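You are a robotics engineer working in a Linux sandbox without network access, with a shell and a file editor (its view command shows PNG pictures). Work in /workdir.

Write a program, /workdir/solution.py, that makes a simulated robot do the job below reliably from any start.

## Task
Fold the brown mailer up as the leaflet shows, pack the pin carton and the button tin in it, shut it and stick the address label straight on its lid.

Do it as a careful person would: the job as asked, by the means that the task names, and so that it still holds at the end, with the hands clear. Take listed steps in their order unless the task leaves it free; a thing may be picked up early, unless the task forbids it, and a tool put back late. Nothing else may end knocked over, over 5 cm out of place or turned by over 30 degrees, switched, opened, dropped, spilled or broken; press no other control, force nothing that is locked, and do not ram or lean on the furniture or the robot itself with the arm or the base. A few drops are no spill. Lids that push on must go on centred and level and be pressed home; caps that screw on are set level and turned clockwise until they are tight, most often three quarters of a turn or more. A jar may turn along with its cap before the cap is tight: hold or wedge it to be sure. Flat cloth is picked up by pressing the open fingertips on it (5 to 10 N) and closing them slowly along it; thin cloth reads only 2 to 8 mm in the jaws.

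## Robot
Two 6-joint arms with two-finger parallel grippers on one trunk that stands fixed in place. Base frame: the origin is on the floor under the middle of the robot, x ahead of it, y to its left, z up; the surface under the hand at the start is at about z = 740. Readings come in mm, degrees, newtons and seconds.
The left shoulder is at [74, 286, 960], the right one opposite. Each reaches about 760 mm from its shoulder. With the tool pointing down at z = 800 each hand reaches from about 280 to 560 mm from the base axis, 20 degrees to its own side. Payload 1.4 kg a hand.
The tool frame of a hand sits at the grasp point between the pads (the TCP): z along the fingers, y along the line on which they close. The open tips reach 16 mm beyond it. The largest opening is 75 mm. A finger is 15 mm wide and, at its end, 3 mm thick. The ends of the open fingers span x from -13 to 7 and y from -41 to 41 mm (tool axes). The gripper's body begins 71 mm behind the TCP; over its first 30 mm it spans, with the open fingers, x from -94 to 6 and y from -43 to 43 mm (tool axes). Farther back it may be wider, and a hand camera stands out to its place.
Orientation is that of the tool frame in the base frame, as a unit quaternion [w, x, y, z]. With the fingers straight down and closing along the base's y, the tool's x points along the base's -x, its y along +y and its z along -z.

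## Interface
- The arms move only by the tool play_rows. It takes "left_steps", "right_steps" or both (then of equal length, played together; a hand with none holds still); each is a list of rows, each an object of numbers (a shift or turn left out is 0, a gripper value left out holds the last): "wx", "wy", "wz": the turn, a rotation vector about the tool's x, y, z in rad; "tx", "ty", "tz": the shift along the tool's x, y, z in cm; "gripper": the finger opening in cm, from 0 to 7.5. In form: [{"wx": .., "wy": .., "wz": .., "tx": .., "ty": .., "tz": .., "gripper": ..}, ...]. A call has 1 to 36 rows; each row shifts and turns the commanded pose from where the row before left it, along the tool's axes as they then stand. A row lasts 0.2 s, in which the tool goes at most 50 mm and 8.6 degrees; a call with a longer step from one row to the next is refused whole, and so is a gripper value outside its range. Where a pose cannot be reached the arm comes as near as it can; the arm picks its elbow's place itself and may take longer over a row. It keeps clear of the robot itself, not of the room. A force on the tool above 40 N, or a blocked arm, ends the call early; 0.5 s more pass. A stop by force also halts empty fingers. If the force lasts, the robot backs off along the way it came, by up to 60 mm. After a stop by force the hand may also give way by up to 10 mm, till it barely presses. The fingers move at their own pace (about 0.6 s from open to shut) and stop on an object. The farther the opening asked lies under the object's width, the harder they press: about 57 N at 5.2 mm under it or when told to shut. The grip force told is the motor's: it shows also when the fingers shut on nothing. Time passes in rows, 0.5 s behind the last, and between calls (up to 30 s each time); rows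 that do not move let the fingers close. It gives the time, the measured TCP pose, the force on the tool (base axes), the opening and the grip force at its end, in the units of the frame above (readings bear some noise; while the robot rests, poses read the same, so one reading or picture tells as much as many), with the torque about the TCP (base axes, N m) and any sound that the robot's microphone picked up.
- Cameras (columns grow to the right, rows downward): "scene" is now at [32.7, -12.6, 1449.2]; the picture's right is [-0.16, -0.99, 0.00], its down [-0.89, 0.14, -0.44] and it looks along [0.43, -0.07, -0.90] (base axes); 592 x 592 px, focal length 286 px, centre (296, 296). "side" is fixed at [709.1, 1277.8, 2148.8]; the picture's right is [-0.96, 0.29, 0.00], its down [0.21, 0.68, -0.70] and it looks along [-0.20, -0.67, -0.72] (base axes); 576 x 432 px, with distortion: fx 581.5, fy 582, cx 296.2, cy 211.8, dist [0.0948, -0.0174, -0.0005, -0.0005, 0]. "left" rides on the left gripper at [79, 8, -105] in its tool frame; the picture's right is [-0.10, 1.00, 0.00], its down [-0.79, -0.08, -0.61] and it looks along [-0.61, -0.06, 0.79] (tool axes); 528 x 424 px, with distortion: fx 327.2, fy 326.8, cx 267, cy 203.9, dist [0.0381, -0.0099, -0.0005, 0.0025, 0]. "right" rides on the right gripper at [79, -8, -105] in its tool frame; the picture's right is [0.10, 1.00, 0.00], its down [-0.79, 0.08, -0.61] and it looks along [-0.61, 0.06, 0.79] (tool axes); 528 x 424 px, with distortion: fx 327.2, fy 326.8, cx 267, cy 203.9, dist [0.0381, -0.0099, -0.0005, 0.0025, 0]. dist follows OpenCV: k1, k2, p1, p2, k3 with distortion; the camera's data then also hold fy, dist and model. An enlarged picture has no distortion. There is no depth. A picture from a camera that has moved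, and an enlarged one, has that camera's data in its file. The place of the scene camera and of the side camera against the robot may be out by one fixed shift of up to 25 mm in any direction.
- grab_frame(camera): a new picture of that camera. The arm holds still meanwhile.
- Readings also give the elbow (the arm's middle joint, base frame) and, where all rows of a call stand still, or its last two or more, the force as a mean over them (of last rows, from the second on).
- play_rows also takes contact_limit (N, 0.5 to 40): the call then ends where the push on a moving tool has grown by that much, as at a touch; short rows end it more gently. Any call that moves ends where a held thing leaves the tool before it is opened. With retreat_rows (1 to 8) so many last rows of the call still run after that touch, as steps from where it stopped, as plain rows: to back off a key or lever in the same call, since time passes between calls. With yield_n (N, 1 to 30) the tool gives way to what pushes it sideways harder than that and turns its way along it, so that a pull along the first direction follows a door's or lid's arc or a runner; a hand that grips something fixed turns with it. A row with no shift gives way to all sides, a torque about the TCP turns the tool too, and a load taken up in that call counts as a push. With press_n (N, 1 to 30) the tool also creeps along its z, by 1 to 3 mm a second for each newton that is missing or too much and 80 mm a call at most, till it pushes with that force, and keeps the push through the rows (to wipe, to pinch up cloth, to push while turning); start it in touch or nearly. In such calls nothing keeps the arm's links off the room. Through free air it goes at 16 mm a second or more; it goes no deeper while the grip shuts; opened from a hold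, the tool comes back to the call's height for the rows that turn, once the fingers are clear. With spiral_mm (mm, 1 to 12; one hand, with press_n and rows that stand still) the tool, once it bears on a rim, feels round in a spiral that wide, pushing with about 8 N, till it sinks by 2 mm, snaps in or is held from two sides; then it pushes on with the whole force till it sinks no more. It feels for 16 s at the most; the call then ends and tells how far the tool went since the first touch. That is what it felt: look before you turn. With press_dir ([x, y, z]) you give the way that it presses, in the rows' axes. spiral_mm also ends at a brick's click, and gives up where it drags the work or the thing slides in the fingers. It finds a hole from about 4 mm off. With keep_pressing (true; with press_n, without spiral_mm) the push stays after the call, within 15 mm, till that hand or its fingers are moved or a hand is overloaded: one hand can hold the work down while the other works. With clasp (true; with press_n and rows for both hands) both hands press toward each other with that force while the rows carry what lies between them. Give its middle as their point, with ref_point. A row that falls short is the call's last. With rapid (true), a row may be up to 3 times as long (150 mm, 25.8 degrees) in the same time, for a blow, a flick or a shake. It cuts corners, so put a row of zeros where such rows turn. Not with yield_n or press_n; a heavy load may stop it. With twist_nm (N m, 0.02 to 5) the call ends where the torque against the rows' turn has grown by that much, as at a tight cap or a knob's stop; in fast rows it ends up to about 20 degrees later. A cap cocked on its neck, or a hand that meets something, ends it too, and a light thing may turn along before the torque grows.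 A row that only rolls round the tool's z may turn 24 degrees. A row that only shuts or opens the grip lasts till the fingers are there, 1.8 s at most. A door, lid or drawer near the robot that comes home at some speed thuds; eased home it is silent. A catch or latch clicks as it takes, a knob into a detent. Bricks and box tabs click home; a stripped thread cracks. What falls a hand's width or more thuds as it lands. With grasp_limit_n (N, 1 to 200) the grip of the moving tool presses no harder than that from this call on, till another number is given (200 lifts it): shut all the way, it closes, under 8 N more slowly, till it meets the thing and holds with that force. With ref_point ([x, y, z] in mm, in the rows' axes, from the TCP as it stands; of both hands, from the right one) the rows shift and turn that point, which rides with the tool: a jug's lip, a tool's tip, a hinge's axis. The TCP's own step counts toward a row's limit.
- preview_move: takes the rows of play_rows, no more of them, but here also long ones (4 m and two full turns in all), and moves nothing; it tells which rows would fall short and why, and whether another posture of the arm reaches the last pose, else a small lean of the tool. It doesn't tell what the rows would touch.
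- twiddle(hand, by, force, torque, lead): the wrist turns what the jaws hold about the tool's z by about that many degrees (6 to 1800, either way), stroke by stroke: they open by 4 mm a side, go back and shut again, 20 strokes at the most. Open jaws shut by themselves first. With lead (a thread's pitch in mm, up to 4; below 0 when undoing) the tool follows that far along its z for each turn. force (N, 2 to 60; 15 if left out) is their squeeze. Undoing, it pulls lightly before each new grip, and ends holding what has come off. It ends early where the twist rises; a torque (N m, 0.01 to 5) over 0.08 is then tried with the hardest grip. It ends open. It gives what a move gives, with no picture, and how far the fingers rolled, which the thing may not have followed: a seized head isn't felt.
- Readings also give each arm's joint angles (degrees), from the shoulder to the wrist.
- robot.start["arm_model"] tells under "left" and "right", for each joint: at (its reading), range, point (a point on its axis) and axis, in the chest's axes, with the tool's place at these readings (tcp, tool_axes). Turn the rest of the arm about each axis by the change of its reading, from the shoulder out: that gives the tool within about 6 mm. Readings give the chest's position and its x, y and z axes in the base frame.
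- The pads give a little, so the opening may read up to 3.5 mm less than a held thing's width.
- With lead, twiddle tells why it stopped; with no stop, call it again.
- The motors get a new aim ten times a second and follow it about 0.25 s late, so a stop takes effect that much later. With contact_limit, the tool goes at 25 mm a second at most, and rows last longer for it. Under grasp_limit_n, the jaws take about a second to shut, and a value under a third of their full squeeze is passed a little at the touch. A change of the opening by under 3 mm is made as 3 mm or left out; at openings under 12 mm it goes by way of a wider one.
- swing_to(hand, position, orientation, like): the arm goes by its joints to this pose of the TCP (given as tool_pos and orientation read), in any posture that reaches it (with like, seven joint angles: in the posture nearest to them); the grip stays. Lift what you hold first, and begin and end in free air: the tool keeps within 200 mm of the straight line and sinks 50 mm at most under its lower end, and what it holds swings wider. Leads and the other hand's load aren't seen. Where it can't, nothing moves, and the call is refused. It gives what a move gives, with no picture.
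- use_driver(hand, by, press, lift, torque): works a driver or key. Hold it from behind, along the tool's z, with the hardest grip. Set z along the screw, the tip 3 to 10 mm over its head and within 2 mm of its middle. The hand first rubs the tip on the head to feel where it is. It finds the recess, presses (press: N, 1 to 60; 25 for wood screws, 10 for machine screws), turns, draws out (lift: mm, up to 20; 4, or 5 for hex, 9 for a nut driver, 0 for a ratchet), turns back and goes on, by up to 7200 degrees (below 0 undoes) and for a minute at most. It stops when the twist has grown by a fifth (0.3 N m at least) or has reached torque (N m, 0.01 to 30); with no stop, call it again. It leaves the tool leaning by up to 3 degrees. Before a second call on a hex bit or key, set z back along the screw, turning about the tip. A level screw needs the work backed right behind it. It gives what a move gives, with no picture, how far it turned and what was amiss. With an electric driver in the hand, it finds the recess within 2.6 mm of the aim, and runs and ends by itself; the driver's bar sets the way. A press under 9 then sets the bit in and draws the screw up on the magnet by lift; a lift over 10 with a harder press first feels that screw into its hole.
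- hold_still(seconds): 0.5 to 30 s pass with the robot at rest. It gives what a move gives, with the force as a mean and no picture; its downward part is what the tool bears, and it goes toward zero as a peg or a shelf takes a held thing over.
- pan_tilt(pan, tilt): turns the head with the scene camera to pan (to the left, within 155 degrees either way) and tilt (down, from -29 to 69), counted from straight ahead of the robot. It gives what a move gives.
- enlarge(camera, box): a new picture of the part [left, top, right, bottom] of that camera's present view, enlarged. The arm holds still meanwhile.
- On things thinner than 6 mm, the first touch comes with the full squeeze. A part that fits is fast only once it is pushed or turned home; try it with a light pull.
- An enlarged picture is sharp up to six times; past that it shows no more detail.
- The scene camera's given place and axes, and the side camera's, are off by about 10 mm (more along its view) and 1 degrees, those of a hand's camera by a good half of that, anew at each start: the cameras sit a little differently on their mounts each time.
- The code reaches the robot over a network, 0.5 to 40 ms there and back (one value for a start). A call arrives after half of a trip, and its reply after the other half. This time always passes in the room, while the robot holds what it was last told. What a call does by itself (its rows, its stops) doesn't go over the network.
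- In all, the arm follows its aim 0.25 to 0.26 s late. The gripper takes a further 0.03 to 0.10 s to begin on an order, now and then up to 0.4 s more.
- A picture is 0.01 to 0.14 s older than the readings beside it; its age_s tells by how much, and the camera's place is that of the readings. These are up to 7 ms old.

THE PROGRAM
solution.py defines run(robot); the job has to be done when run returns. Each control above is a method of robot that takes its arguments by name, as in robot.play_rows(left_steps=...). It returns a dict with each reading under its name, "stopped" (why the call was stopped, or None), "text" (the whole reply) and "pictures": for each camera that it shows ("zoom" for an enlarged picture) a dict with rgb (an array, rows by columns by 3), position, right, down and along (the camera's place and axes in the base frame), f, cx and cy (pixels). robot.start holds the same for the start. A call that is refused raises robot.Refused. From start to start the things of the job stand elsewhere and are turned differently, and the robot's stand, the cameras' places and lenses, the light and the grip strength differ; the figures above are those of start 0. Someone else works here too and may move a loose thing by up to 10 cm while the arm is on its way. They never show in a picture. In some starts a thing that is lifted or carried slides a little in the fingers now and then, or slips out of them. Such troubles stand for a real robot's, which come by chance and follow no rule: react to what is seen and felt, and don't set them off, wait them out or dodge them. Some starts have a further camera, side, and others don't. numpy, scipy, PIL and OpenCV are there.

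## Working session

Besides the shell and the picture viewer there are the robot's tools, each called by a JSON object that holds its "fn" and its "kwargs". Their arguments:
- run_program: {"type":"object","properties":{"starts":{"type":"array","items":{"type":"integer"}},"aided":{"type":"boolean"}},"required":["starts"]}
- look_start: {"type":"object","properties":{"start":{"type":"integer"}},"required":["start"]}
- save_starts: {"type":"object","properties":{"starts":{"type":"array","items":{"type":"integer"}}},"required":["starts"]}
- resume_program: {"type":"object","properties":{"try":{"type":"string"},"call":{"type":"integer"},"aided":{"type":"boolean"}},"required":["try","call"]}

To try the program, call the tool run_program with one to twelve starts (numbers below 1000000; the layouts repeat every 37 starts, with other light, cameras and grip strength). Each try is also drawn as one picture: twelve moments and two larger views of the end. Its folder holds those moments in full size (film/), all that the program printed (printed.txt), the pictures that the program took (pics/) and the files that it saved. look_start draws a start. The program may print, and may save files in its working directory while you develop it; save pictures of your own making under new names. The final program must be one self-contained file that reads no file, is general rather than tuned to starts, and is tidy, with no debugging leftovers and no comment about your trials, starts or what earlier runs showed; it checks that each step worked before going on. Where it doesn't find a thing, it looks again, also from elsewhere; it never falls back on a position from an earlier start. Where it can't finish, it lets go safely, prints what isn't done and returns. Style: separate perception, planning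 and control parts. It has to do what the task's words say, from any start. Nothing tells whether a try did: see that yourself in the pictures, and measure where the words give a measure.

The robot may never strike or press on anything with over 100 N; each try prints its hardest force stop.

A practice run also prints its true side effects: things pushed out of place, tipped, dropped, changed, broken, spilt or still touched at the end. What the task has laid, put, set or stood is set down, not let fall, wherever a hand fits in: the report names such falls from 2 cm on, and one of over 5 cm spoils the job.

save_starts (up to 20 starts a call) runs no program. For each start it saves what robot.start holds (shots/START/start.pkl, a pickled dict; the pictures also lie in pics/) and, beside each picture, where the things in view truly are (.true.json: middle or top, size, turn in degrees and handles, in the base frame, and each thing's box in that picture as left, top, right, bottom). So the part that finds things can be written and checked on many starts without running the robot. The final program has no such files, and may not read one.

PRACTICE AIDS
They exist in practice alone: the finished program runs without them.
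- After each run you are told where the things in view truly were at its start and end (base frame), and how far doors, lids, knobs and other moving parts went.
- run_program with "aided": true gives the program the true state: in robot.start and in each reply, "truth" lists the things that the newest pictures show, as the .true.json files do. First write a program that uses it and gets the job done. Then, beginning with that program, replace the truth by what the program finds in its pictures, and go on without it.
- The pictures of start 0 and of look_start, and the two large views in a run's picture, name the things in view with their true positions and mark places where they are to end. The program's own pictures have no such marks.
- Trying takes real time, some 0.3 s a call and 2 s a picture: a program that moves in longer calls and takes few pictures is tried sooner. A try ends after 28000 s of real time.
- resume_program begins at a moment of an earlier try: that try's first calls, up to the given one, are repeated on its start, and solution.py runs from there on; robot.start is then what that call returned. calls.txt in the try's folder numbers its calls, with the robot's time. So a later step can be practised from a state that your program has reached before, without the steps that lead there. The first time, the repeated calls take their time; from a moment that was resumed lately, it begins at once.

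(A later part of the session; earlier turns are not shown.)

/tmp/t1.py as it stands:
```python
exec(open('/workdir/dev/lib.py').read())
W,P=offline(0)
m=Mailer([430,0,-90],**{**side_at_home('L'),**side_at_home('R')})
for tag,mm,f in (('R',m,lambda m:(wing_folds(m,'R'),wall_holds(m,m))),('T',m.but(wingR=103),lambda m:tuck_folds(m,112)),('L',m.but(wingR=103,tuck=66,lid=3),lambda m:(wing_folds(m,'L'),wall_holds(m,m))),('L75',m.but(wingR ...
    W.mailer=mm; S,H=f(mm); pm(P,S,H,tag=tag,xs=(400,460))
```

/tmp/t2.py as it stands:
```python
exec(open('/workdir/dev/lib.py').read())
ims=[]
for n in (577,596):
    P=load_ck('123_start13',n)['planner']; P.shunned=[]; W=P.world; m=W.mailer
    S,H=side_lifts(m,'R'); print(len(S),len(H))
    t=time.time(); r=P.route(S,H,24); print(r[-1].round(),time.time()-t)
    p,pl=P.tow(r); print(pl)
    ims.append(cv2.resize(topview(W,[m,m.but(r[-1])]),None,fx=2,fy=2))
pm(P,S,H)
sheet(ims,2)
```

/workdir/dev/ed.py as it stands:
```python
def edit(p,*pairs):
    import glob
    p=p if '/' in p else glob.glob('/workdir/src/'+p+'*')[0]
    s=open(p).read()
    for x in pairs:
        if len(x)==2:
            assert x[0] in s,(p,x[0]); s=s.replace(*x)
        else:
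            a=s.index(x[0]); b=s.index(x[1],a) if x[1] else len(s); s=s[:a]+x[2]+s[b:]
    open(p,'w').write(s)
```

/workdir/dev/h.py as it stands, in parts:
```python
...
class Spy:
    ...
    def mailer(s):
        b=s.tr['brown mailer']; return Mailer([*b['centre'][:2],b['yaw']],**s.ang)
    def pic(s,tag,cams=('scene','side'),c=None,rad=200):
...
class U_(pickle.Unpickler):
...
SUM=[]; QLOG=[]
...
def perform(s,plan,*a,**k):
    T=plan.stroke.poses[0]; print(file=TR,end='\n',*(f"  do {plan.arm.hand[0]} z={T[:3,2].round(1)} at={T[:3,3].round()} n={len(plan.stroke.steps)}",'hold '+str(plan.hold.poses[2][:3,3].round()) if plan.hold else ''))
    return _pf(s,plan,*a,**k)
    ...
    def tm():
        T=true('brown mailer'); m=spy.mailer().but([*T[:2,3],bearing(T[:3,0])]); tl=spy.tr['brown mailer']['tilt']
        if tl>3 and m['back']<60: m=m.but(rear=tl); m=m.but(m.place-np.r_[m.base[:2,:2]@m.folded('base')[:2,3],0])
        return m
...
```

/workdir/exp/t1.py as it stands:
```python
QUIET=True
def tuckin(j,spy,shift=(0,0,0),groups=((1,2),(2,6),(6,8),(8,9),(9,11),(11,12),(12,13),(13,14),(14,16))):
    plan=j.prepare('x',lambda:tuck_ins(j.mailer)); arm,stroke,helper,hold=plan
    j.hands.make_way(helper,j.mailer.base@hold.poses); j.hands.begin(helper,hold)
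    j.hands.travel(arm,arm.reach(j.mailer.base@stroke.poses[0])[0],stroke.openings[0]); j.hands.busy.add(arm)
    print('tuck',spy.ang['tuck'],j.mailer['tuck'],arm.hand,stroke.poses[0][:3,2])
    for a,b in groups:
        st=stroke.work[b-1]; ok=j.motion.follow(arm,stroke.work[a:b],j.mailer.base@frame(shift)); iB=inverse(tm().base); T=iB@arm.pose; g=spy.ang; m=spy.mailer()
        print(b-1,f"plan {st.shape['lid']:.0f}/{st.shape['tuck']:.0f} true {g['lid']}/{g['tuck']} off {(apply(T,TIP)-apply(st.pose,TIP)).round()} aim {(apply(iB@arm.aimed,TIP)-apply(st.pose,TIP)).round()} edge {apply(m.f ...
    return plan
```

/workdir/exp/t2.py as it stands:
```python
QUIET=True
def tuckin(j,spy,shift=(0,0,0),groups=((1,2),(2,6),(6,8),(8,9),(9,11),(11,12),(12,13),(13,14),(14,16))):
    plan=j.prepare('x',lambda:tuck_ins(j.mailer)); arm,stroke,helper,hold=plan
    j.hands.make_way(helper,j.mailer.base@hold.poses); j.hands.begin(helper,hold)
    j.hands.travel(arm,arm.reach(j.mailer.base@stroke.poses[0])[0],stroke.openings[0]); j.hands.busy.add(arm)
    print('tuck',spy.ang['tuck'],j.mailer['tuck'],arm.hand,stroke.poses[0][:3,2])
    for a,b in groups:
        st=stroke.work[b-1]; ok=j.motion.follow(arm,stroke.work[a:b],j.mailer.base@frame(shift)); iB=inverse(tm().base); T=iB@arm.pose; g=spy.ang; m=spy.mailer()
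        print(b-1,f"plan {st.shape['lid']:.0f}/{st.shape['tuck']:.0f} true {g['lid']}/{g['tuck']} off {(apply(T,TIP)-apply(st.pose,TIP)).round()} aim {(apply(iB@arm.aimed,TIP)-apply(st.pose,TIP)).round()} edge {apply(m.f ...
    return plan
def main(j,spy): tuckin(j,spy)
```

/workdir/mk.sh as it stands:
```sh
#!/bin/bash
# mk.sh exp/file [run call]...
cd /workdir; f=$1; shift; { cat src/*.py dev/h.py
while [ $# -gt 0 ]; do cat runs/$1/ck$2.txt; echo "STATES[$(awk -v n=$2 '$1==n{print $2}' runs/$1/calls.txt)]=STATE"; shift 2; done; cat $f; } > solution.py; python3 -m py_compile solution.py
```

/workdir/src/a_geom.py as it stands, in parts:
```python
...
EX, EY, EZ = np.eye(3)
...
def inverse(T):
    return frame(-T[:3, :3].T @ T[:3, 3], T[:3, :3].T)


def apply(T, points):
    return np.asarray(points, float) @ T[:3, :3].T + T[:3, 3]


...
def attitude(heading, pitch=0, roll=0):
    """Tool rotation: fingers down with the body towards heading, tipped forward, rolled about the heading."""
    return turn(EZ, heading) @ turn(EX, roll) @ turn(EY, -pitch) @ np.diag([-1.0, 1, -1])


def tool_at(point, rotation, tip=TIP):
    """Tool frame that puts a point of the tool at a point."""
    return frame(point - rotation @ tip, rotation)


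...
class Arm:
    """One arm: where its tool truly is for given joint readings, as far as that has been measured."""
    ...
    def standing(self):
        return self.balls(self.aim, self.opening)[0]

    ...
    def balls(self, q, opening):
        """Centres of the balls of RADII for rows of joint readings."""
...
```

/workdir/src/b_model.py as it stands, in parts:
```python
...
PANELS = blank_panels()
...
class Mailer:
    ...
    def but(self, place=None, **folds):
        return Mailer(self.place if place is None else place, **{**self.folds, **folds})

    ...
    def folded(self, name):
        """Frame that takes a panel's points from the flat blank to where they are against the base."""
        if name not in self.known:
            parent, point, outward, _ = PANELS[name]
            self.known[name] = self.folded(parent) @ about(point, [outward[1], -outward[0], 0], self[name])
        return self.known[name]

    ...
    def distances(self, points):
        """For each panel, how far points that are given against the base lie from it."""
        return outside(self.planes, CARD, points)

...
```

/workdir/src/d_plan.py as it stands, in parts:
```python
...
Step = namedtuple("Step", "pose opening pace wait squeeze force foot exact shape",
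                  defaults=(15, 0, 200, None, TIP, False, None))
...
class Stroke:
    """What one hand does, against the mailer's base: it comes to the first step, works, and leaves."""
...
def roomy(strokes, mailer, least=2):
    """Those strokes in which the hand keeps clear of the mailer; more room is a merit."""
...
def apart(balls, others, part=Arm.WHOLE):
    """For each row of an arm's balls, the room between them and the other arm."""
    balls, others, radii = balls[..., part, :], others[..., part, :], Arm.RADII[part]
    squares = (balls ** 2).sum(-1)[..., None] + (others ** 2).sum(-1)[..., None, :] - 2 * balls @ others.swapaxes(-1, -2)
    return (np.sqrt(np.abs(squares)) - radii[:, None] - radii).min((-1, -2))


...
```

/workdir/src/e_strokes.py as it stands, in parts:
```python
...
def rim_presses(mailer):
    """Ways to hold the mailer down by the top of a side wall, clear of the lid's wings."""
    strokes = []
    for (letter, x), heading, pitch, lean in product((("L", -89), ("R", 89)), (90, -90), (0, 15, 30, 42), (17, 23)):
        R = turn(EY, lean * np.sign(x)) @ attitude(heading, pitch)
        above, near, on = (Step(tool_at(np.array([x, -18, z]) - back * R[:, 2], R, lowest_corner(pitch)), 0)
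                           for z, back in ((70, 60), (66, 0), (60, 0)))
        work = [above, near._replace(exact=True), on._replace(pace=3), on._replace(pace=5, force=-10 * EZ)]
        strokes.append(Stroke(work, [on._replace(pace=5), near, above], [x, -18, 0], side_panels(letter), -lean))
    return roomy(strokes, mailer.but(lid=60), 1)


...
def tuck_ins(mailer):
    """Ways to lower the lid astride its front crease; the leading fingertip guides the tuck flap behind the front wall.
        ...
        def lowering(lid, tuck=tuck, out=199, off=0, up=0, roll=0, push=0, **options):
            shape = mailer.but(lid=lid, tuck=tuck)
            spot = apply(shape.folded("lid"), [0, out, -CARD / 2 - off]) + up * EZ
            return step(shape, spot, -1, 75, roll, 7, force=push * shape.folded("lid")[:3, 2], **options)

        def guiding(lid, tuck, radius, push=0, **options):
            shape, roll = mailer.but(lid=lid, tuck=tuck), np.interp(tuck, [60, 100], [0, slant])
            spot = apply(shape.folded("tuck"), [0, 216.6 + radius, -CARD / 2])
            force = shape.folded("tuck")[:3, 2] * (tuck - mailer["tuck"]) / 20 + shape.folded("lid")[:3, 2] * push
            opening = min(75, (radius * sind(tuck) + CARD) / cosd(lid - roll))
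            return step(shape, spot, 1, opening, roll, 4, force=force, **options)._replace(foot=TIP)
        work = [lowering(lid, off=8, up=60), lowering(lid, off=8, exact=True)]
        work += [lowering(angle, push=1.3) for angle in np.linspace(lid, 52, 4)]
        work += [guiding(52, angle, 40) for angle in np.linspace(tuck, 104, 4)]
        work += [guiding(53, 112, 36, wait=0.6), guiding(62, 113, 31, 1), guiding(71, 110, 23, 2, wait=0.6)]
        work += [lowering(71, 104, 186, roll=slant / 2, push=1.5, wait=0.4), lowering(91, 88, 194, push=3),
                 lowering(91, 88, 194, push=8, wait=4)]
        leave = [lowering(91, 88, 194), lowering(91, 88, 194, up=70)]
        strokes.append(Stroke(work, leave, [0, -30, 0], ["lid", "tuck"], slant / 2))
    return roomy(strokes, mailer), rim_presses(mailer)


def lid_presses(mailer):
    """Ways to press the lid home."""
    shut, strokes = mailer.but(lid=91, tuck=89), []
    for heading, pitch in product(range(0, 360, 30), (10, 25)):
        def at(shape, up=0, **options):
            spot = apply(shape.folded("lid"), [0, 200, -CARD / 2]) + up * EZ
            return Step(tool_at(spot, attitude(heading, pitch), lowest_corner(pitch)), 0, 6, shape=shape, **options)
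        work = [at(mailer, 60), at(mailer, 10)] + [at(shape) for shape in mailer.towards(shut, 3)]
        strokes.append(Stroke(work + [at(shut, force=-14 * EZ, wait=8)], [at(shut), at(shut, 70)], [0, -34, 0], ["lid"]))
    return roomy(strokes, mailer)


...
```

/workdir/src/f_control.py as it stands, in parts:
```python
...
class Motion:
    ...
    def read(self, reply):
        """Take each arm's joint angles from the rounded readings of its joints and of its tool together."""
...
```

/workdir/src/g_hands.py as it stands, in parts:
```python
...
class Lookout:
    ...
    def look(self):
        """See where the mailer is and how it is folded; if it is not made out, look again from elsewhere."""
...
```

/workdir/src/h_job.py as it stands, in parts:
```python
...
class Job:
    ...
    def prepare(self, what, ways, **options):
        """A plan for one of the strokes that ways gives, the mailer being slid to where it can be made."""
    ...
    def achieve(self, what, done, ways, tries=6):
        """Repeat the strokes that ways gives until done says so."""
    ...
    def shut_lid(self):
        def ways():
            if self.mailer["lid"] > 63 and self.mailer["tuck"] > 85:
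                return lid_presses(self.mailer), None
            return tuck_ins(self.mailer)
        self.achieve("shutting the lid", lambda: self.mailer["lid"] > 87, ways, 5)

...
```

```bash
cd /workdir && cat > /tmp/e.py <<'EOF'
exec(open('dev/ed.py').read())
edit('e',('''def lid_presses(mailer):''','''def lid_raisings(mailer):
    """Ways to bend a half shut lid back by the edge of its flap, so that it has the spring again that tucking in needs."""
    kept, strokes = mailer.but(lid=12), []
    for heading, pitch in product((0, 180), (10, 25, 40, 55)):
        def at(lid, off=0, up=0, **options):
            shape = mailer.but(lid=lid)
            spot = apply(shape.folded("tuck"), [0, 268.7, 0]) + [0, -6 - off, up - 16]
            return Step(tool_at(spot, attitude(heading, pitch)), 0, 8, shape=shape, **options)
        work = [at(mailer["lid"], 14, 50), at(mailer["lid"], 14)]
        work += [at(lid, force=1.5 * EY) for lid in np.linspace(mailer["lid"], -26, 7)]
        leave = [work[-1]._replace(wait=5), at(-8), at(12, 8), at(12, 14, 50)._replace(shape=kept)]
        strokes.append(Stroke(work, leave, (), ["tuck"]))
    return roomy(strokes, mailer), rim_presses(mailer)


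def lid_presses(mailer):'''))
edit('h',('''            return tuck_ins(self.mailer)
        self.achieve("shutting the lid", lambda: self.mailer["lid"] > 87, ways, 5)''','''            return lid_raisings(self.mailer) if self.mailer["lid"] > 30 else tuck_ins(self.mailer)
        self.achieve("shutting the lid", lambda: self.mailer["lid"] > 87, ways, 6)'''))
EOF
python3 /tmp/e.py
{ cat exp/t1.py; cat <<'EOF'
G=((1,2),(2,11),(11,13),(13,14),(14,16))
def main(j,spy):
    plan=j.prepare('x',lambda:tuck_ins(j.mailer)); s=plan.stroke
    j.hands.perform(plan._replace(stroke=Stroke(s.work[:6]+s.work[-3:],s.leave))); j.lookout.look(); print(SUM[-1])
    j.hands.perform(j.prepare('x',lambda:lid_raisings(j.mailer))); j.lookout.look(); print(SUM[-1])
    tuckin(j,spy,groups=G)
EOF
} > exp/t2.py; ./mk.sh exp/t2.py 129_start33 787
```

```text
(no output)
```

{"fn": "resume_program", "kwargs": {"try": "129_start33", "call": 787, "aided": true}}

```text
start 33: the program ran to its end; ended at 2058 s after 57 calls; force stops 0; side effects: pc box lid is still touched; pc box left roll is still touched; picture: runs/131_start33/film.png
truly, at the start (base frame, mm): brown mailer middle [472.0, 164.0, 741.0], turned 75.0 degrees; pin carton middle [409.0, 556.0, 748.0], turned -40.0 degrees; brown mailer inside top [468.0, 165.0, 743.0], turned 75.0 degrees; button tin middle [296.0, 508.0, 748.0], turned -59.0 degrees; address label middle [493.0, -204.0, 815.0], turned -125.0 degrees; brown mailer left lid wing middle [286.0, 106.0, 741.0], turned to 0.0 degrees (shut 90.0, open 0.0); brown mailer right lid wing middle [338.0, 306.0, 741.0], turned to 0.0 degrees (shut 90.0, open 0.0); brown mailer tuck flap middle [237.0, 225.0, 741.0], turned to -0.0 degrees (shut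 90.0, open 0.0); brown mailer lid middle [312.0, 206.0, 741.0], turned to -0.0 degrees (shut 90.0, open 0.0); brown mailer left back ear middle [364.0, 75.0, 741.0], turned to 0.0 degrees (shut 90.0, open 0.0); brown mailer right back ear middle [421.0, 295.0, 741.0], turned to 0.0 degrees (shut 90.0, open 0.0); brown mailer back wall middle [391.0, 185.0, 741.0], turned to -0.0 degrees (shut 90.0, open 0.0); brown mailer left inner wall middle [424.0, -16.0, 741.0], turned to 0.0 degrees (shut 90.0, open 0.0); brown mailer left wall top middle [432.0, 14.0, 741.0], turned to 0.0 degrees (shut 90.0, open 0.0); brown mailer left outer wall middle [441.0, 46.0, 741.0], turned to -0.0 degrees (shut 90.0, open 0.0); brown mailer right outer wall middle [503.0, 283.0, 741.0], turned to -0.0 degrees (shut 90.0, open 0.0)
truly, at the end (base frame, mm): brown mailer middle [411.0, -8.0, 741.0], turned -88.0 degrees; pin carton middle [410.0, 22.0, 751.0], turned 2.0 degrees; brown mailer inside top [415.0, -8.0, 743.0], turned -88.0 degrees; button tin middle [412.0, -45.0, 751.0], turned -179.0 degrees; address label middle [493.0, -204.0, 815.0], turned -125.0 degrees; brown mailer left wall top middle [409.0, 81.0, 799.0], turned to 92.6 degrees (shut 90.0, open 0.0); brown mailer front wall middle [357.0, -10.0, 770.0], turned to 89.1 degrees (shut 90.0, open 0.0); brown mailer tuck flap middle [360.0, -10.0, 769.0], turned to 88.3 degrees (shut 90.0, open 0.0); brown mailer left lid wing middle [410.0, 69.0, 776.0], turned to 102.4 degrees (shut 90.0, open 0.0); brown mailer left outer wall middle [409.0, 85.0, 771.0], turned to 90.4 degrees (shut 90.0, open 0.0); brown mailer left inner wall middle [409.0, 78.0, 771.0], turned to 87.8 degrees (shut 90.0, open 0.0); brown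 mailer lid middle [412.0, -8.0, 797.0], turned to 91.2 degrees (shut 90.0, open 0.0); brown mailer right front ear middle [383.0, -99.0, 769.0], turned to 89.5 degrees (shut 90.0, open 0.0); brown mailer right lid wing middle [414.0, -86.0, 776.0], turned to 101.8 degrees (shut 90.0, open 0.0); brown mailer right wall top middle [414.0, -98.0, 800.0], turned to 81.3 degrees (shut 90.0, open 0.0); brown mailer right inner wall middle [414.0, -95.0, 772.0], turned to 97.9 degrees (shut 90.0, open 0.0)
truly, parts that move: brown mailer left lid wing turns from 90 (shut) to 0 (open) degrees: 0 at the start, 0 to 102.6 on the way, 102.4 at the end; brown mailer right lid wing turns from 90 (shut) to 0 (open) degrees: 0 at the start, 0 to 101.9 on the way, 101.8 at the end; brown mailer tuck flap turns from 90 (shut) to 0 (open) degrees: -0 at the start, -0 to 112.9 on the way, 88.3 at the end; brown mailer lid turns from 90 (shut) to 0 (open) degrees: -0 at the start, -26.2 to 91.2 on the way, 91.2 at the end; brown mailer left back ear turns from 90 (shut) to 0 (open) degrees: 0 at the start, 0 to 89.5 on the way, 89.5 at the end; brown mailer right back ear turns from 90 (shut) to 0 (open) degrees: 0 at the start, 0 to 89.5 on the way, 89.5 at the end; brown mailer back wall turns from 90 (shut) to 0 (open) degrees: -0 at the start, -0 to 91.3 on the way, 89.5 at the end; brown mailer left inner wall turns from 90 (shut) to 0 (open) degrees: 0 at the start, 0 to 97.9 on the way, 87.8 at the end
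#806 t=1957  lid=52 tuck=52   
#826 t=2011  lid=-5   
tuck 52.2 53.3477066135032 right [-0.6  0.  -0.8]
1 plan -6/53 true -5.0/52.2 off [ 1. -1. -1.] aim [ 1. -1.  0.] edge [ 27. 198.] w=75 
10 plan 53/112 true 54.3/112.9 off [ 3.  0. -1.] aim [ 2. 11.  4.] edge [-43.  67.] w=44 
12 plan 71/110 true 71.4/103.9 off [ 1. -2.  1.] aim [ 4.  1. -0.] edge [-49.  40.] w=41 
13 plan 71/104 true 69.6/102.5 off [-1.  1.  0.] aim [  2. -11.  -4.] edge [-51.  44.] w=75 
15 plan 91/88 true 91.2/88.3 off [ 3. -2. -4.] aim [ 15. -22. -13.] edge [-51.   5.] w=75 
real 216 cpu 7
```

```bash
cd /workdir && python3 - <<'EOF'
exec(open('dev/ed.py').read())
edit('e',('''    kept, strokes = mailer.but(lid=12), []
''','''    strokes = []
'''),('''np.linspace(mailer["lid"], -26, 7)]
        leave = [work[-1]._replace(wait=5), at(-8), at(12, 8), at(12, 14, 50)._replace(shape=kept)]''','''np.linspace(mailer["lid"], -22, 7)]
        leave = [work[-1]._replace(wait=5), at(-8), at(2, 8), at(2, 14, 50)]'''))
EOF
{ cat exp/t1.py; cat <<'EOF'
G=((1,2),(2,11),(11,13),(13,14),(14,16))
def main(j,spy): tuckin(j,spy,(0,-5,-4),groups=G)
EOF
} > exp/t2.py; ./mk.sh exp/t2.py 129_start33 787
```

```text
(no output)
```

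{"fn": "resume_program", "kwargs": {"try": "129_start33", "call": 787, "aided": true}}

```text
start 33: the program ran to its end; ended at 1948 s after 15 calls; force stops 0; side effects: pc box lid is still touched; pc box left roll is still touched; picture: runs/132_start33/film.png
truly, at the start (base frame, mm): brown mailer middle [472.0, 164.0, 741.0], turned 75.0 degrees; pin carton middle [409.0, 556.0, 748.0], turned -40.0 degrees; brown mailer inside top [468.0, 165.0, 743.0], turned 75.0 degrees; button tin middle [296.0, 508.0, 748.0], turned -59.0 degrees; address label middle [493.0, -204.0, 815.0], turned -125.0 degrees; brown mailer left lid wing middle [286.0, 106.0, 741.0], turned to 0.0 degrees (shut 90.0, open 0.0); brown mailer right lid wing middle [338.0, 306.0, 741.0], turned to 0.0 degrees (shut 90.0, open 0.0); brown mailer tuck flap middle [237.0, 225.0, 741.0], turned to -0.0 degrees (shut 90.0, open 0.0); brown mailer lid middle [312.0, 206.0, 741.0], turned to -0.0 degrees (shut 90.0, open 0.0); brown mailer left back ear middle [364.0, 75.0, 741.0], turned to 0.0 degrees (shut 90.0, open 0.0); brown mailer right back ear middle [421.0, 295.0, 741.0], turned to 0.0 degrees (shut 90.0, open 0.0); brown mailer back wall middle [391.0, 185.0, 741.0], turned to -0.0 degrees (shut 90.0, open 0.0); brown mailer left inner wall middle [424.0, -16.0, 741.0], turned to 0.0 degrees (shut 90.0, open 0.0); brown mailer left wall top middle [432.0, 14.0, 741.0], turned to 0.0 degrees (shut 90.0, open 0.0); brown mailer left outer wall middle [441.0, 46.0, 741.0], turned to -0.0 degrees (shut 90.0, open 0.0); brown mailer right outer wall middle [503.0, 283.0, 741.0], turned to -0.0 degrees (shut 90.0, open 0.0)
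truly, at the end (base frame, mm): brown mailer middle [407.0, -9.0, 741.0], turned -91.0 degrees; pin carton middle [408.0, 21.0, 751.0], turned -1.0 degrees; brown mailer inside top [411.0, -10.0, 743.0], turned -91.0 degrees; button tin middle [406.0, -46.0, 751.0], turned 179.0 degrees; address label middle [493.0, -204.0, 815.0], turned -125.0 degrees; brown mailer left wall top middle [409.0, 80.0, 800.0], turned to 82.3 degrees (shut 90.0, open 0.0); brown mailer front wall middle [353.0, -9.0, 770.0], turned to 89.4 degrees (shut 90.0, open 0.0); brown mailer tuck flap middle [356.0, -9.0, 769.0], turned to 88.0 degrees (shut 90.0, open 0.0); brown mailer left lid wing middle [409.0, 68.0, 776.0], turned to 102.2 degrees (shut 90.0, open 0.0); brown mailer left inner wall middle [409.0, 77.0, 772.0], turned to 97.5 degrees (shut 90.0, open 0.0); brown mailer left outer wall middle [409.0, 84.0, 771.0], turned to 90.4 degrees (shut 90.0, open 0.0); brown mailer lid middle [408.0, -9.0, 797.0], turned to 91.5 degrees (shut 90.0, open 0.0); brown mailer right front ear middle [375.0, -99.0, 769.0], turned to 89.5 degrees (shut 90.0, open 0.0); brown mailer right lid wing middle [407.0, -87.0, 776.0], turned to 101.9 degrees (shut 90.0, open 0.0); brown mailer right wall top middle [406.0, -100.0, 800.0], turned to 81.3 degrees (shut 90.0, open 0.0); brown mailer right inner wall middle [406.0, -96.0, 772.0], turned to 97.9 degrees (shut 90.0, open 0.0)
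truly, parts that move: brown mailer left lid wing turns from 90 (shut) to 0 (open) degrees: 0 at the start, 0 to 102.6 on the way, 102.2 at the end; brown mailer right lid wing turns from 90 (shut) to 0 (open) degrees: 0 at the start, 0 to 101.9 on the way, 101.9 at the end; brown mailer tuck flap turns from 90 (shut) to 0 (open) degrees: -0 at the start, -0 to 110.5 on the way, 88 at the end; brown mailer lid turns from 90 (shut) to 0 (open) degrees: -0 at the start, -0.2 to 91.5 on the way, 91.5 at the end; brown mailer left back ear turns from 90 (shut) to 0 (open) degrees: 0 at the start, 0 to 0 on the way, 0 at the end; brown mailer right back ear turns from 90 (shut) to 0 (open) degrees: 0 at the start, 0 to 0 on the way, 0 at the end; brown mailer back wall turns from 90 (shut) to 0 (open) degrees: -0 at the start, -0 to 90.4 on the way, 90 at the end; brown mailer left inner wall turns from 90 (shut) to 0 (open) degrees: 0 at the start, 0 to 97.9 on the way, 97.5 at the end
tuck 64.7 65.62096571574295 right [-0.8  0.  -0.6]
1 plan -0/66 true -0.2/64.7 off [ 0. -6. -4.] aim [ 1. -6. -4.] edge [  8. 185.] w=75 
10 plan 53/112 true 57.2/110.5 off [ 1. -3. -5.] aim [ 2.  6. -1.] edge [-45.  63.] w=44 
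12 plan 71/110 true 72.2/105.3 off [-2. -4. -0.] aim [-2. -4. -1.] edge [-48.  38.] w=41 
13 plan 71/104 true 71.2/102.2 off [ 0. -1. -3.] aim [  4. -13.  -9.] edge [-51.  40.] w=75 
15 plan 91/88 true 91.5/88.0 off [ 2. -5. -5.] aim [ 20. -24. -22.] edge [-51.   3.] w=75 
real 62 cpu 1
```

```bash
cd /workdir && sed -i 's/(0,-5,-4)/(0,5,4)/' exp/t2.py; ./mk.sh exp/t2.py 129_start33 787
```

```text
(no output)
```

{"fn": "resume_program", "kwargs": {"try": "129_start33", "call": 787, "aided": true}}

```text
start 33: the program ran to its end; ended at 1947 s after 16 calls; force stops 0; side effects: pc box lid is still touched; pc box flap is still touched; pc box left roll is still touched; picture: runs/133_start33/film.png
truly, at the start (base frame, mm): brown mailer middle [472.0, 164.0, 741.0], turned 75.0 degrees; pin carton middle [409.0, 556.0, 748.0], turned -40.0 degrees; brown mailer inside top [468.0, 165.0, 743.0], turned 75.0 degrees; button tin middle [296.0, 508.0, 748.0], turned -59.0 degrees; address label middle [493.0, -204.0, 815.0], turned -125.0 degrees; brown mailer left lid wing middle [286.0, 106.0, 741.0], turned to 0.0 degrees (shut 90.0, open 0.0); brown mailer right lid wing middle [338.0, 306.0, 741.0], turned to 0.0 degrees (shut 90.0, open 0.0); brown mailer tuck flap middle [237.0, 225.0, 741.0], turned to -0.0 degrees (shut 90.0, open 0.0); brown mailer lid middle [312.0, 206.0, 741.0], turned to -0.0 degrees (shut 90.0, open 0.0); brown mailer left back ear middle [364.0, 75.0, 741.0], turned to 0.0 degrees (shut 90.0, open 0.0); brown mailer right back ear middle [421.0, 295.0, 741.0], turned to 0.0 degrees (shut 90.0, open 0.0); brown mailer back wall middle [391.0, 185.0, 741.0], turned to -0.0 degrees (shut 90.0, open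 0.0); brown mailer left inner wall middle [424.0, -16.0, 741.0], turned to 0.0 degrees (shut 90.0, open 0.0); brown mailer left wall top middle [432.0, 14.0, 741.0], turned to 0.0 degrees (shut 90.0, open 0.0); brown mailer left outer wall middle [441.0, 46.0, 741.0], turned to -0.0 degrees (shut 90.0, open 0.0); brown mailer right outer wall middle [503.0, 283.0, 741.0], turned to -0.0 degrees (shut 90.0, open 0.0)
truly, at the end (base frame, mm): brown mailer middle [407.0, -7.0, 741.0], turned -92.0 degrees; pin carton middle [409.0, 25.0, 751.0], turned -2.0 degrees; brown mailer inside top [411.0, -7.0, 743.0], turned -92.0 degrees; button tin middle [406.0, -42.0, 751.0], turned 178.0 degrees; address label middle [493.0, -204.0, 815.0], turned -125.0 degrees; brown mailer left wall top middle [411.0, 83.0, 799.0], turned to 94.0 degrees (shut 90.0, open 0.0); brown mailer left lid wing middle [414.0, 71.0, 825.0], turned to 102.5 degrees (shut 90.0, open 0.0); brown mailer tuck flap middle [370.0, -5.0, 863.0], turned to 82.1 degrees (shut 90.0, open 0.0); brown mailer lid middle [426.0, -7.0, 838.0], turned to 42.6 degrees (shut 90.0, open 0.0); brown mailer left outer wall middle [411.0, 86.0, 771.0], turned to 90.4 degrees (shut 90.0, open 0.0); brown mailer left inner wall middle [411.0, 80.0, 770.0], turned to 86.3 degrees (shut 90.0, open 0.0); brown mailer front wall middle [353.0, -4.0, 770.0], turned to 90.0 degrees (shut 90.0, open 0.0); brown mailer right lid wing middle [407.0, -84.0, 825.0], turned to 101.9 degrees (shut 90.0, open 0.0); brown mailer back wall middle [461.0, -9.0, 771.0], turned to 89.5 degrees (shut 90.0, open 0.0); brown mailer right wall top middle [403.0, -97.0, 800.0], turned to 81.3 degrees (shut 90.0, open 0.0); brown mailer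 right inner wall middle [403.0, -93.0, 772.0], turned to 97.9 degrees (shut 90.0, open 0.0)
truly, parts that move: brown mailer left lid wing turns from 90 (shut) to 0 (open) degrees: 0 at the start, 0 to 102.6 on the way, 102.5 at the end; brown mailer right lid wing turns from 90 (shut) to 0 (open) degrees: 0 at the start, 0 to 101.9 on the way, 101.9 at the end; brown mailer tuck flap turns from 90 (shut) to 0 (open) degrees: -0 at the start, -0 to 116 on the way, 82.1 at the end; brown mailer lid turns from 90 (shut) to 0 (open) degrees: -0 at the start, -0.2 to 44.7 on the way, 42.6 at the end; brown mailer left back ear turns from 90 (shut) to 0 (open) degrees: 0 at the start, 0 to 0 on the way, 0 at the end; brown mailer right back ear turns from 90 (shut) to 0 (open) degrees: 0 at the start, 0 to 0 on the way, 0 at the end; brown mailer back wall turns from 90 (shut) to 0 (open) degrees: -0 at the start, -0 to 91.3 on the way, 89.5 at the end; brown mailer left inner wall turns from 90 (shut) to 0 (open) degrees: 0 at the start, 0 to 97.9 on the way, 86.3 at the end
tuck 64.7 65.62096571574295 right [-0.8  0.  -0.6]
1 plan -0/66 true -0.2/64.7 off [0. 4. 4.] aim [1. 4. 4.] edge [  8. 185.] w=75 
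10 plan 53/112 true 30.5/116.0 off [-2. 16. 16.] aim [ 2. 13.  7.] edge [-25. 107.] w=49 
12 plan 71/110 true 38.8/116.0 off [-3. 21. 27.] aim [9. 2. 1.] edge [-25. 100.] w=49 
13 plan 71/104 true 44.7/69.2 off [-1. 21. 12.] aim [ 7. -3. -1.] edge [-70. 108.] w=75 
15 plan 91/88 true 42.6/82.1 off [-4. 38. 20.] aim [ 23. -14. -14.] edge [-59. 106.] w=75 
real 72 cpu 1
```

```bash
cd /workdir && cat runs/133_start33/trace.txt | cut -c1-200; ls runs/133_start33 runs/133_start33/film
```

```text
788 t=1908 l tip=[-112 -28 125] e=[-1 0 -0] F=[0 0 3] w=0 B=[406 -6 -90],0 wL=103 tL=81 oL=90 iL=98 tuck=65 front=90 back=90 wR=102 tR=81 iR=98 
789 t=1910 l tip=[-89 -12 67] e=[-0 1 -0] F=[-2 -4 1] w=0 B=[406 -6 -90],0  
790 t=1913 l tip=[-90 -14 61] e=[15 11 13] F=[-1 -3 18] w=0 B=[406 -6 -90],0  
791 t=1917 r tip=[-12 24 211] e=[1 -1 1] F=[1 -0 2] w=75 B=[406 -6 -90],0  
792 t=1920 r tip=[-14 30 155] e=[-1 -1 1] F=[1 -2 3] w=75 B=[406 -6 -90],0  
793 t=1921 B=[406 -6 -90],0  
   ! 794 ['stopped in row 24 (right hand): the held thing left the tool; the commanded pose is now the measured one']
794 t=1927 l tip=[-88 -13 63] e=[17 12 14] F=[-2 -1 8] w=0 r tip=[-17 -15 121] e=[-5 -7 16] F=[2 0 2] w=60 B=[406 -6 -90],0 tuck=96 tL=83 lid=29 stopped in row 24 (right hand): the held thing left the
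795 t=1928 l tip=[-89 -14 60] e=[16 11 11] F=[-3 -2 21] w=0 B=[406 -6 -90],0 tL=91 iL=89 
   ! 796 ['stopped in row 3 (right hand): the held thing left the tool; the commanded pose is now the measured one']
796 t=1930 l tip=[-88 -13 62] e=[17 11 13] F=[-2 -1 7] w=0 r tip=[-17 -12 117] e=[-5 -5 12] F=[1 -0 1] w=54 B=[406 -6 -90],0 tuck=107 stopped in row 3 (right hand): the held thing left the tool; the c
797 t=1930 l tip=[-89 -15 60] e=[16 10 11] F=[-3 2 18] w=0 B=[406 -6 -90],0  
   ! 798 ['stopped in row 3 (right hand): the held thing left the tool; the commanded pose is now the measured one']
798 t=1932 l tip=[-88 -13 62] e=[17 11 13] F=[-3 -2 7] w=0 r tip=[-17 -7 115] e=[-5 1 10] F=[3 -1 4] w=49 B=[406 -6 -90],0 tuck=116 stopped in row 3 (right hand): the held thing left the tool; the com
799 t=1933 l tip=[-90 -14 60] e=[15 10 12] F=[-0 1 16] w=0 B=[406 -6 -90],0  
800 t=1934 r tip=[-17 -5 114] e=[-5 3 9] F=[9 -8 10] w=49 B=[406 -6 -90],0 lid=30 
801 t=1938 l tip=[-88 -16 60] e=[13 12 11] F=[-2 1 18] w=0 r tip=[-17 -7 107] e=[-12 19 25] F=[14 -10 22] w=49 B=[411 -1 -89],0 tL=94 lid=39 iL=86 back=85 
802 t=1941 l tip=[-89 -15 60] e=[14 12 11] F=[-2 -1 16] w=0 r tip=[-15 -32 95] e=[-8 24 13] F=[-1 5 0] w=75 B=[407 -4 -91],0 tuck=69 lid=45 back=91 
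803 t=1947 r tip=[-18 -27 83] e=[-26 52 34] F=[9 -5 23] w=75 B=[407 -4 -91],0 tuck=82 lid=43 back=90 
runs/133_start33:
calls.txt
film
film.png
log.pkl
pics
printed.txt
solution.py
trace.txt

runs/133_start33/film:
00_1904s.png
01_1904s.png
02_1904s.png
03_1904s.png
04_1904s.png
05_1904s.png
06_1947s.png
07_1947s.png
08_1947s.png
09_1947s.png
10_1947s.png
11_1947s.png
```

View /workdir/runs/133_start33/film.png

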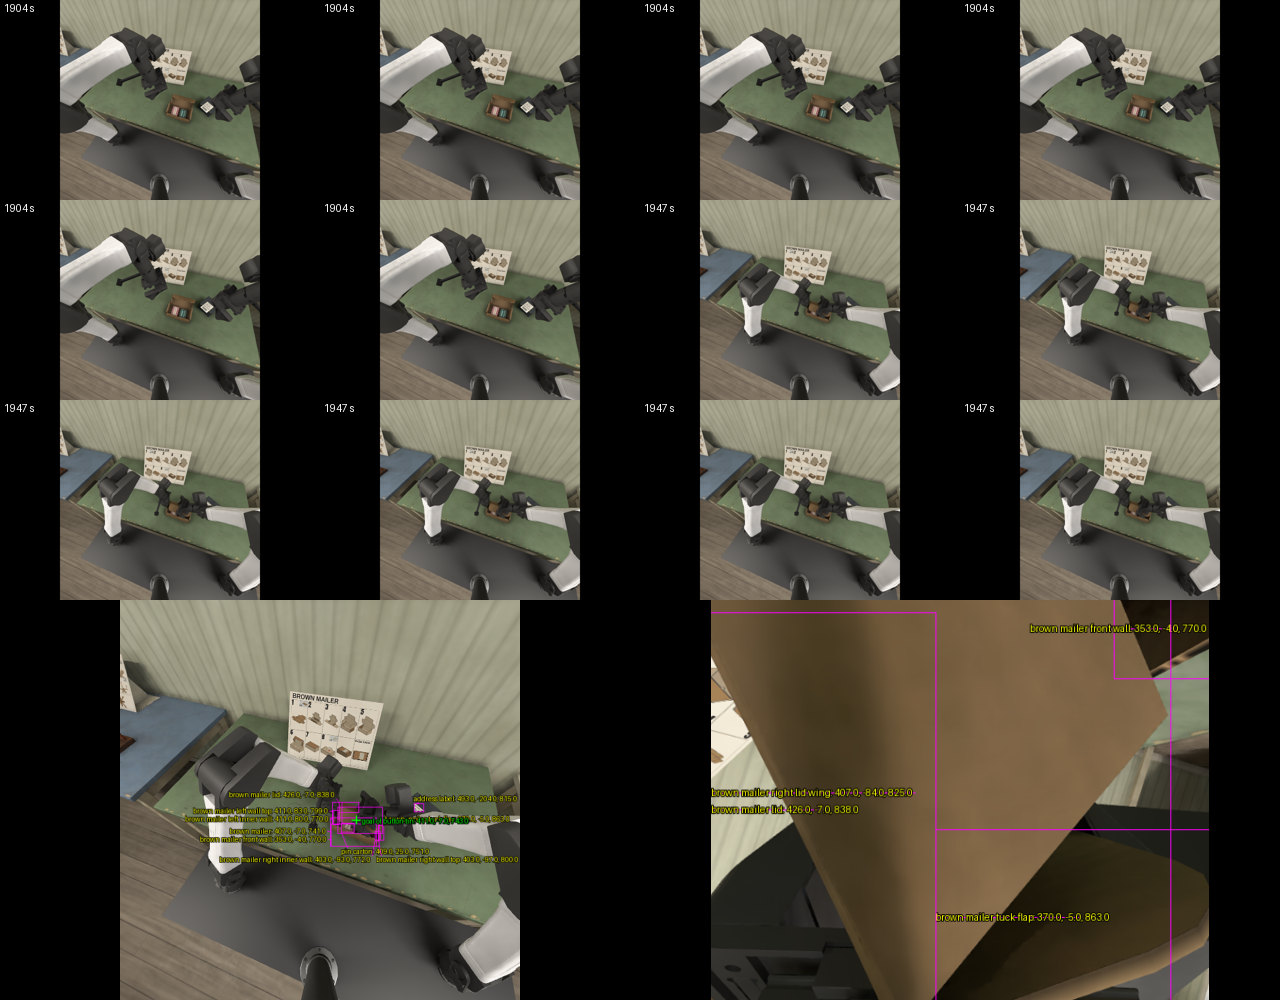

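```bash
cd /workdir && { cat exp/t1.py; cat <<'EOF'
G=((1,2),(2,6))
def main(j,spy):
    tuckin(j,spy,(0,5,4),groups=G); spy.pic('a',('scene','side','left','right'),c=apply(j.mailer.base,[0,0,110]),rad=150)
    m=spy.mailer(); m=tm()
    for a in j.arms:
        b=a.balls(a.q,a.opening)[0]; d=m.distances(apply(inverse(m.base),b))-Arm.RADII; d[:,Arm.FINGERS]=99; i,k=np.unravel_index(d.argmin(),d.shape); print(a.hand,list(PANELS)[i],k,d.min(),apply(inverse(m.base),b[k]),Arm.RADII[k])
    print(apart(j.arms[0].standing[None],j.arms[1].standing))
EOF
} > exp/t2.py; ./mk.sh exp/t2.py 129_start33 787
```

```text
(no output)
```

{"fn": "resume_program", "kwargs": {"try": "129_start33", "call": 787, "aided": true}}

```text
start 33: the program ran to its end; ended at 1929 s after 17 calls; force stops 0; side effects: pc box lid is still touched; pc box left roll is still touched; picture: runs/134_start33/film.png
truly, at the start (base frame, mm): brown mailer middle [472.0, 164.0, 741.0], turned 75.0 degrees; pin carton middle [409.0, 556.0, 748.0], turned -40.0 degrees; brown mailer inside top [468.0, 165.0, 743.0], turned 75.0 degrees; button tin middle [296.0, 508.0, 748.0], turned -59.0 degrees; address label middle [493.0, -204.0, 815.0], turned -125.0 degrees; brown mailer left lid wing middle [286.0, 106.0, 741.0], turned to 0.0 degrees (shut 90.0, open 0.0); brown mailer right lid wing middle [338.0, 306.0, 741.0], turned to 0.0 degrees (shut 90.0, open 0.0); brown mailer tuck flap middle [237.0, 225.0, 741.0], turned to -0.0 degrees (shut 90.0, open 0.0); brown mailer lid middle [312.0, 206.0, 741.0], turned to -0.0 degrees (shut 90.0, open 0.0); brown mailer left back ear middle [364.0, 75.0, 741.0], turned to 0.0 degrees (shut 90.0, open 0.0); brown mailer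 right back ear middle [421.0, 295.0, 741.0], turned to 0.0 degrees (shut 90.0, open 0.0); brown mailer back wall middle [391.0, 185.0, 741.0], turned to -0.0 degrees (shut 90.0, open 0.0); brown mailer left inner wall middle [424.0, -16.0, 741.0], turned to 0.0 degrees (shut 90.0, open 0.0); brown mailer left wall top middle [432.0, 14.0, 741.0], turned to 0.0 degrees (shut 90.0, open 0.0); brown mailer left outer wall middle [441.0, 46.0, 741.0], turned to -0.0 degrees (shut 90.0, open 0.0); brown mailer right outer wall middle [503.0, 283.0, 741.0], turned to -0.0 degrees (shut 90.0, open 0.0)
truly, at the end (base frame, mm): brown mailer middle [406.0, -9.0, 741.0], turned -91.0 degrees; pin carton middle [407.0, 22.0, 751.0], turned 0.0 degrees; brown mailer inside top [410.0, -9.0, 743.0], turned -91.0 degrees; button tin middle [407.0, -45.0, 751.0], turned 179.0 degrees; address label middle [493.0, -204.0, 815.0], turned -125.0 degrees; brown mailer tuck flap middle [363.0, -8.0, 867.0], turned to 64.7 degrees (shut 90.0, open 0.0); brown mailer left wall top middle [408.0, 80.0, 800.0], turned to 81.3 degrees (shut 90.0, open 0.0); brown mailer left lid wing middle [408.0, 68.0, 824.0], turned to 102.5 degrees (shut 90.0, open 0.0); brown mailer left inner wall middle [407.0, 77.0, 772.0], turned to 97.9 degrees (shut 90.0, open 0.0); brown mailer left front ear middle [377.0, 81.0, 769.0], turned to 90.0 degrees (shut 90.0, open 0.0); brown mailer left outer wall middle [408.0, 84.0, 771.0], turned to 90.4 degrees (shut 90.0, open 0.0); brown mailer lid middle [423.0, -9.0, 837.0], turned to 42.3 degrees (shut 90.0, open 0.0); brown mailer right lid wing middle [407.0, -87.0, 824.0], turned to 101.9 degrees (shut 90.0, open 0.0); brown mailer front wall middle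 [352.0, -8.0, 770.0], turned to 90.0 degrees (shut 90.0, open 0.0); brown mailer right wall top middle [405.0, -99.0, 800.0], turned to 81.3 degrees (shut 90.0, open 0.0); brown mailer back wall middle [460.0, -10.0, 771.0], turned to 91.3 degrees (shut 90.0, open 0.0)
truly, parts that move: brown mailer left lid wing turns from 90 (shut) to 0 (open) degrees: 0 at the start, 0 to 102.6 on the way, 102.5 at the end; brown mailer right lid wing turns from 90 (shut) to 0 (open) degrees: 0 at the start, 0 to 101.9 on the way, 101.9 at the end; brown mailer tuck flap turns from 90 (shut) to 0 (open) degrees: -0 at the start, -0 to 64.7 on the way, 64.7 at the end; brown mailer lid turns from 90 (shut) to 0 (open) degrees: -0 at the start, -0.2 to 42.3 on the way, 42.3 at the end; brown mailer left back ear turns from 90 (shut) to 0 (open) degrees: 0 at the start, 0 to 0 on the way, 0 at the end; brown mailer right back ear turns from 90 (shut) to 0 (open) degrees: 0 at the start, 0 to 0 on the way, 0 at the end; brown mailer back wall turns from 90 (shut) to 0 (open) degrees: -0 at the start, -0 to 91.3 on the way, 91.3 at the end; brown mailer left inner wall turns from 90 (shut) to 0 (open) degrees: 0 at the start, 0 to 97.9 on the way, 97.9 at the end
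tuck 64.7 65.62096571574295 right [-0.8  0.  -0.6]
1 plan -0/66 true -0.2/64.7 off [-0.  3.  5.] aim [1. 4. 4.] edge [  8. 185.] w=75 
5 plan 52/66 true 42.3/64.7 off [-0.  6.  8.] aim [ 3. -2.  1.] edge [-69. 117.] w=75 
left lid 43 24.20901158284952 [-95.2 -36.4 165. ] 11.0
right lid 49 29.360214321061378 [136.1 -44.5 146.2] 25.0
[79.4]
real 34 cpu 1
```

View /workdir/runs/134_start33/m.png

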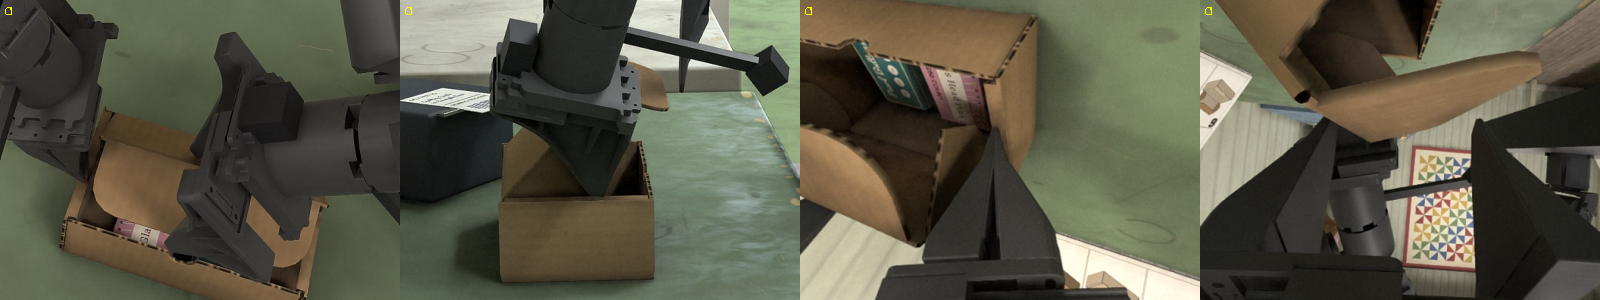

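```bash
cd /workdir && python3 - <<'EOF'
exec(open('dev/ed.py').read())
edit('e',('''np.interp(tuck, [60, 100], [0, slant])''','''np.interp(tuck, [36, 60, 100], [-12, 0, slant])'''),
('''(tuck - mailer["tuck"]) / 20''','''max(0, tuck - mailer["tuck"]) / 20'''),
('''        work += [lowering(angle, push=1.3) for angle in np.linspace(lid, 52, 4)]
        work += [guiding(52, angle, 40) for angle in np.linspace(tuck, 104, 4)]
''','''        work += [lowering(angle, roll=roll, push=1.3) for angle, roll in zip(np.linspace(lid, 52, 4), (0, 0, -5, -10))]
        work += [guiding(52, angle, 38) for angle in (36, 55, 72, 88, 104)]
'''),('lowering(71, 104, 186,','lowering(73, 101, 186,'))
EOF
{ cat exp/t1.py; cat <<'EOF'
G=((1,2),(2,12),(12,14),(14,15),(15,17))
def main(j,spy): tuckin(j,spy,(0,5,4),groups=G)
EOF
} > exp/t2.py; ./mk.sh exp/t2.py 129_start33 787; grep -n "^def " dev/lib.py; sed -n '/^def pm/,/^def /p' dev/lib.py
```

```text
4:def layout(i):
10:def shot(i): return pickle.load(open(f'/workdir/shots/{i}/start.pkl','rb'))
11:def offline(i,edge=300,leaf=760):
19:def settle_plan(W,P,ways,say=True):
29:def selfcheck(st,m):
36:def reachmap(P,S,arm=1,rs=range(300,640,40),step=15):
41:def load_ck(run,n):
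47:def placemap(P,S,H=None,xs=(380,440,500,560),ys=(-80,0,80),step=20,margin=0):
58:def chk(P,S,H=None): p=P.here(S,H); print(len(S),H and len(H),P.here(S) is not None,p and (p.arm.hand,p.stroke.poses[2][:3,2]),p and p.hold and p.hold.poses[2][:3,2:].T.ravel()); return p
59:def pairs(P,S,H):
68:def pm(P,S,H=None,xs=(400,440,480),ys=(-60,0,60),tag=''):
73:def load_views(path):
78:def draw(v,m=None,w=None,text='',polys=()):
85:def sheet(ims,cols,out='/tmp/m.png'):
89:def offline(i):
101:def topview(W,ms=(),text=''):
def pm(P,S,H=None,xs=(400,440,480),ys=(-60,0,60),tag=''):
    W=P.world; print(tag,len(S),H and len(H)); th,e=W.things,W.edge; W.things=World().things; W.things['leaflet']=W.things['leaflet'].at(frame([1300,0,890])); W.edge=np.array([1,0,-320.])
    for x in xs:
        print(x,' | '.join(''.join((lambda p:(p.arm.hand[0] if p else '.'))(P.choose(S,H,level_frame([[x,y,yaw]],741.4),4)[1]).translate(str.maketrans('lr.','LR_') if yaw==-90 else {}) for yaw in range(-170,0,10)) for y in ys))
    W.things,W.edge=th,e
def load_views(path):
```

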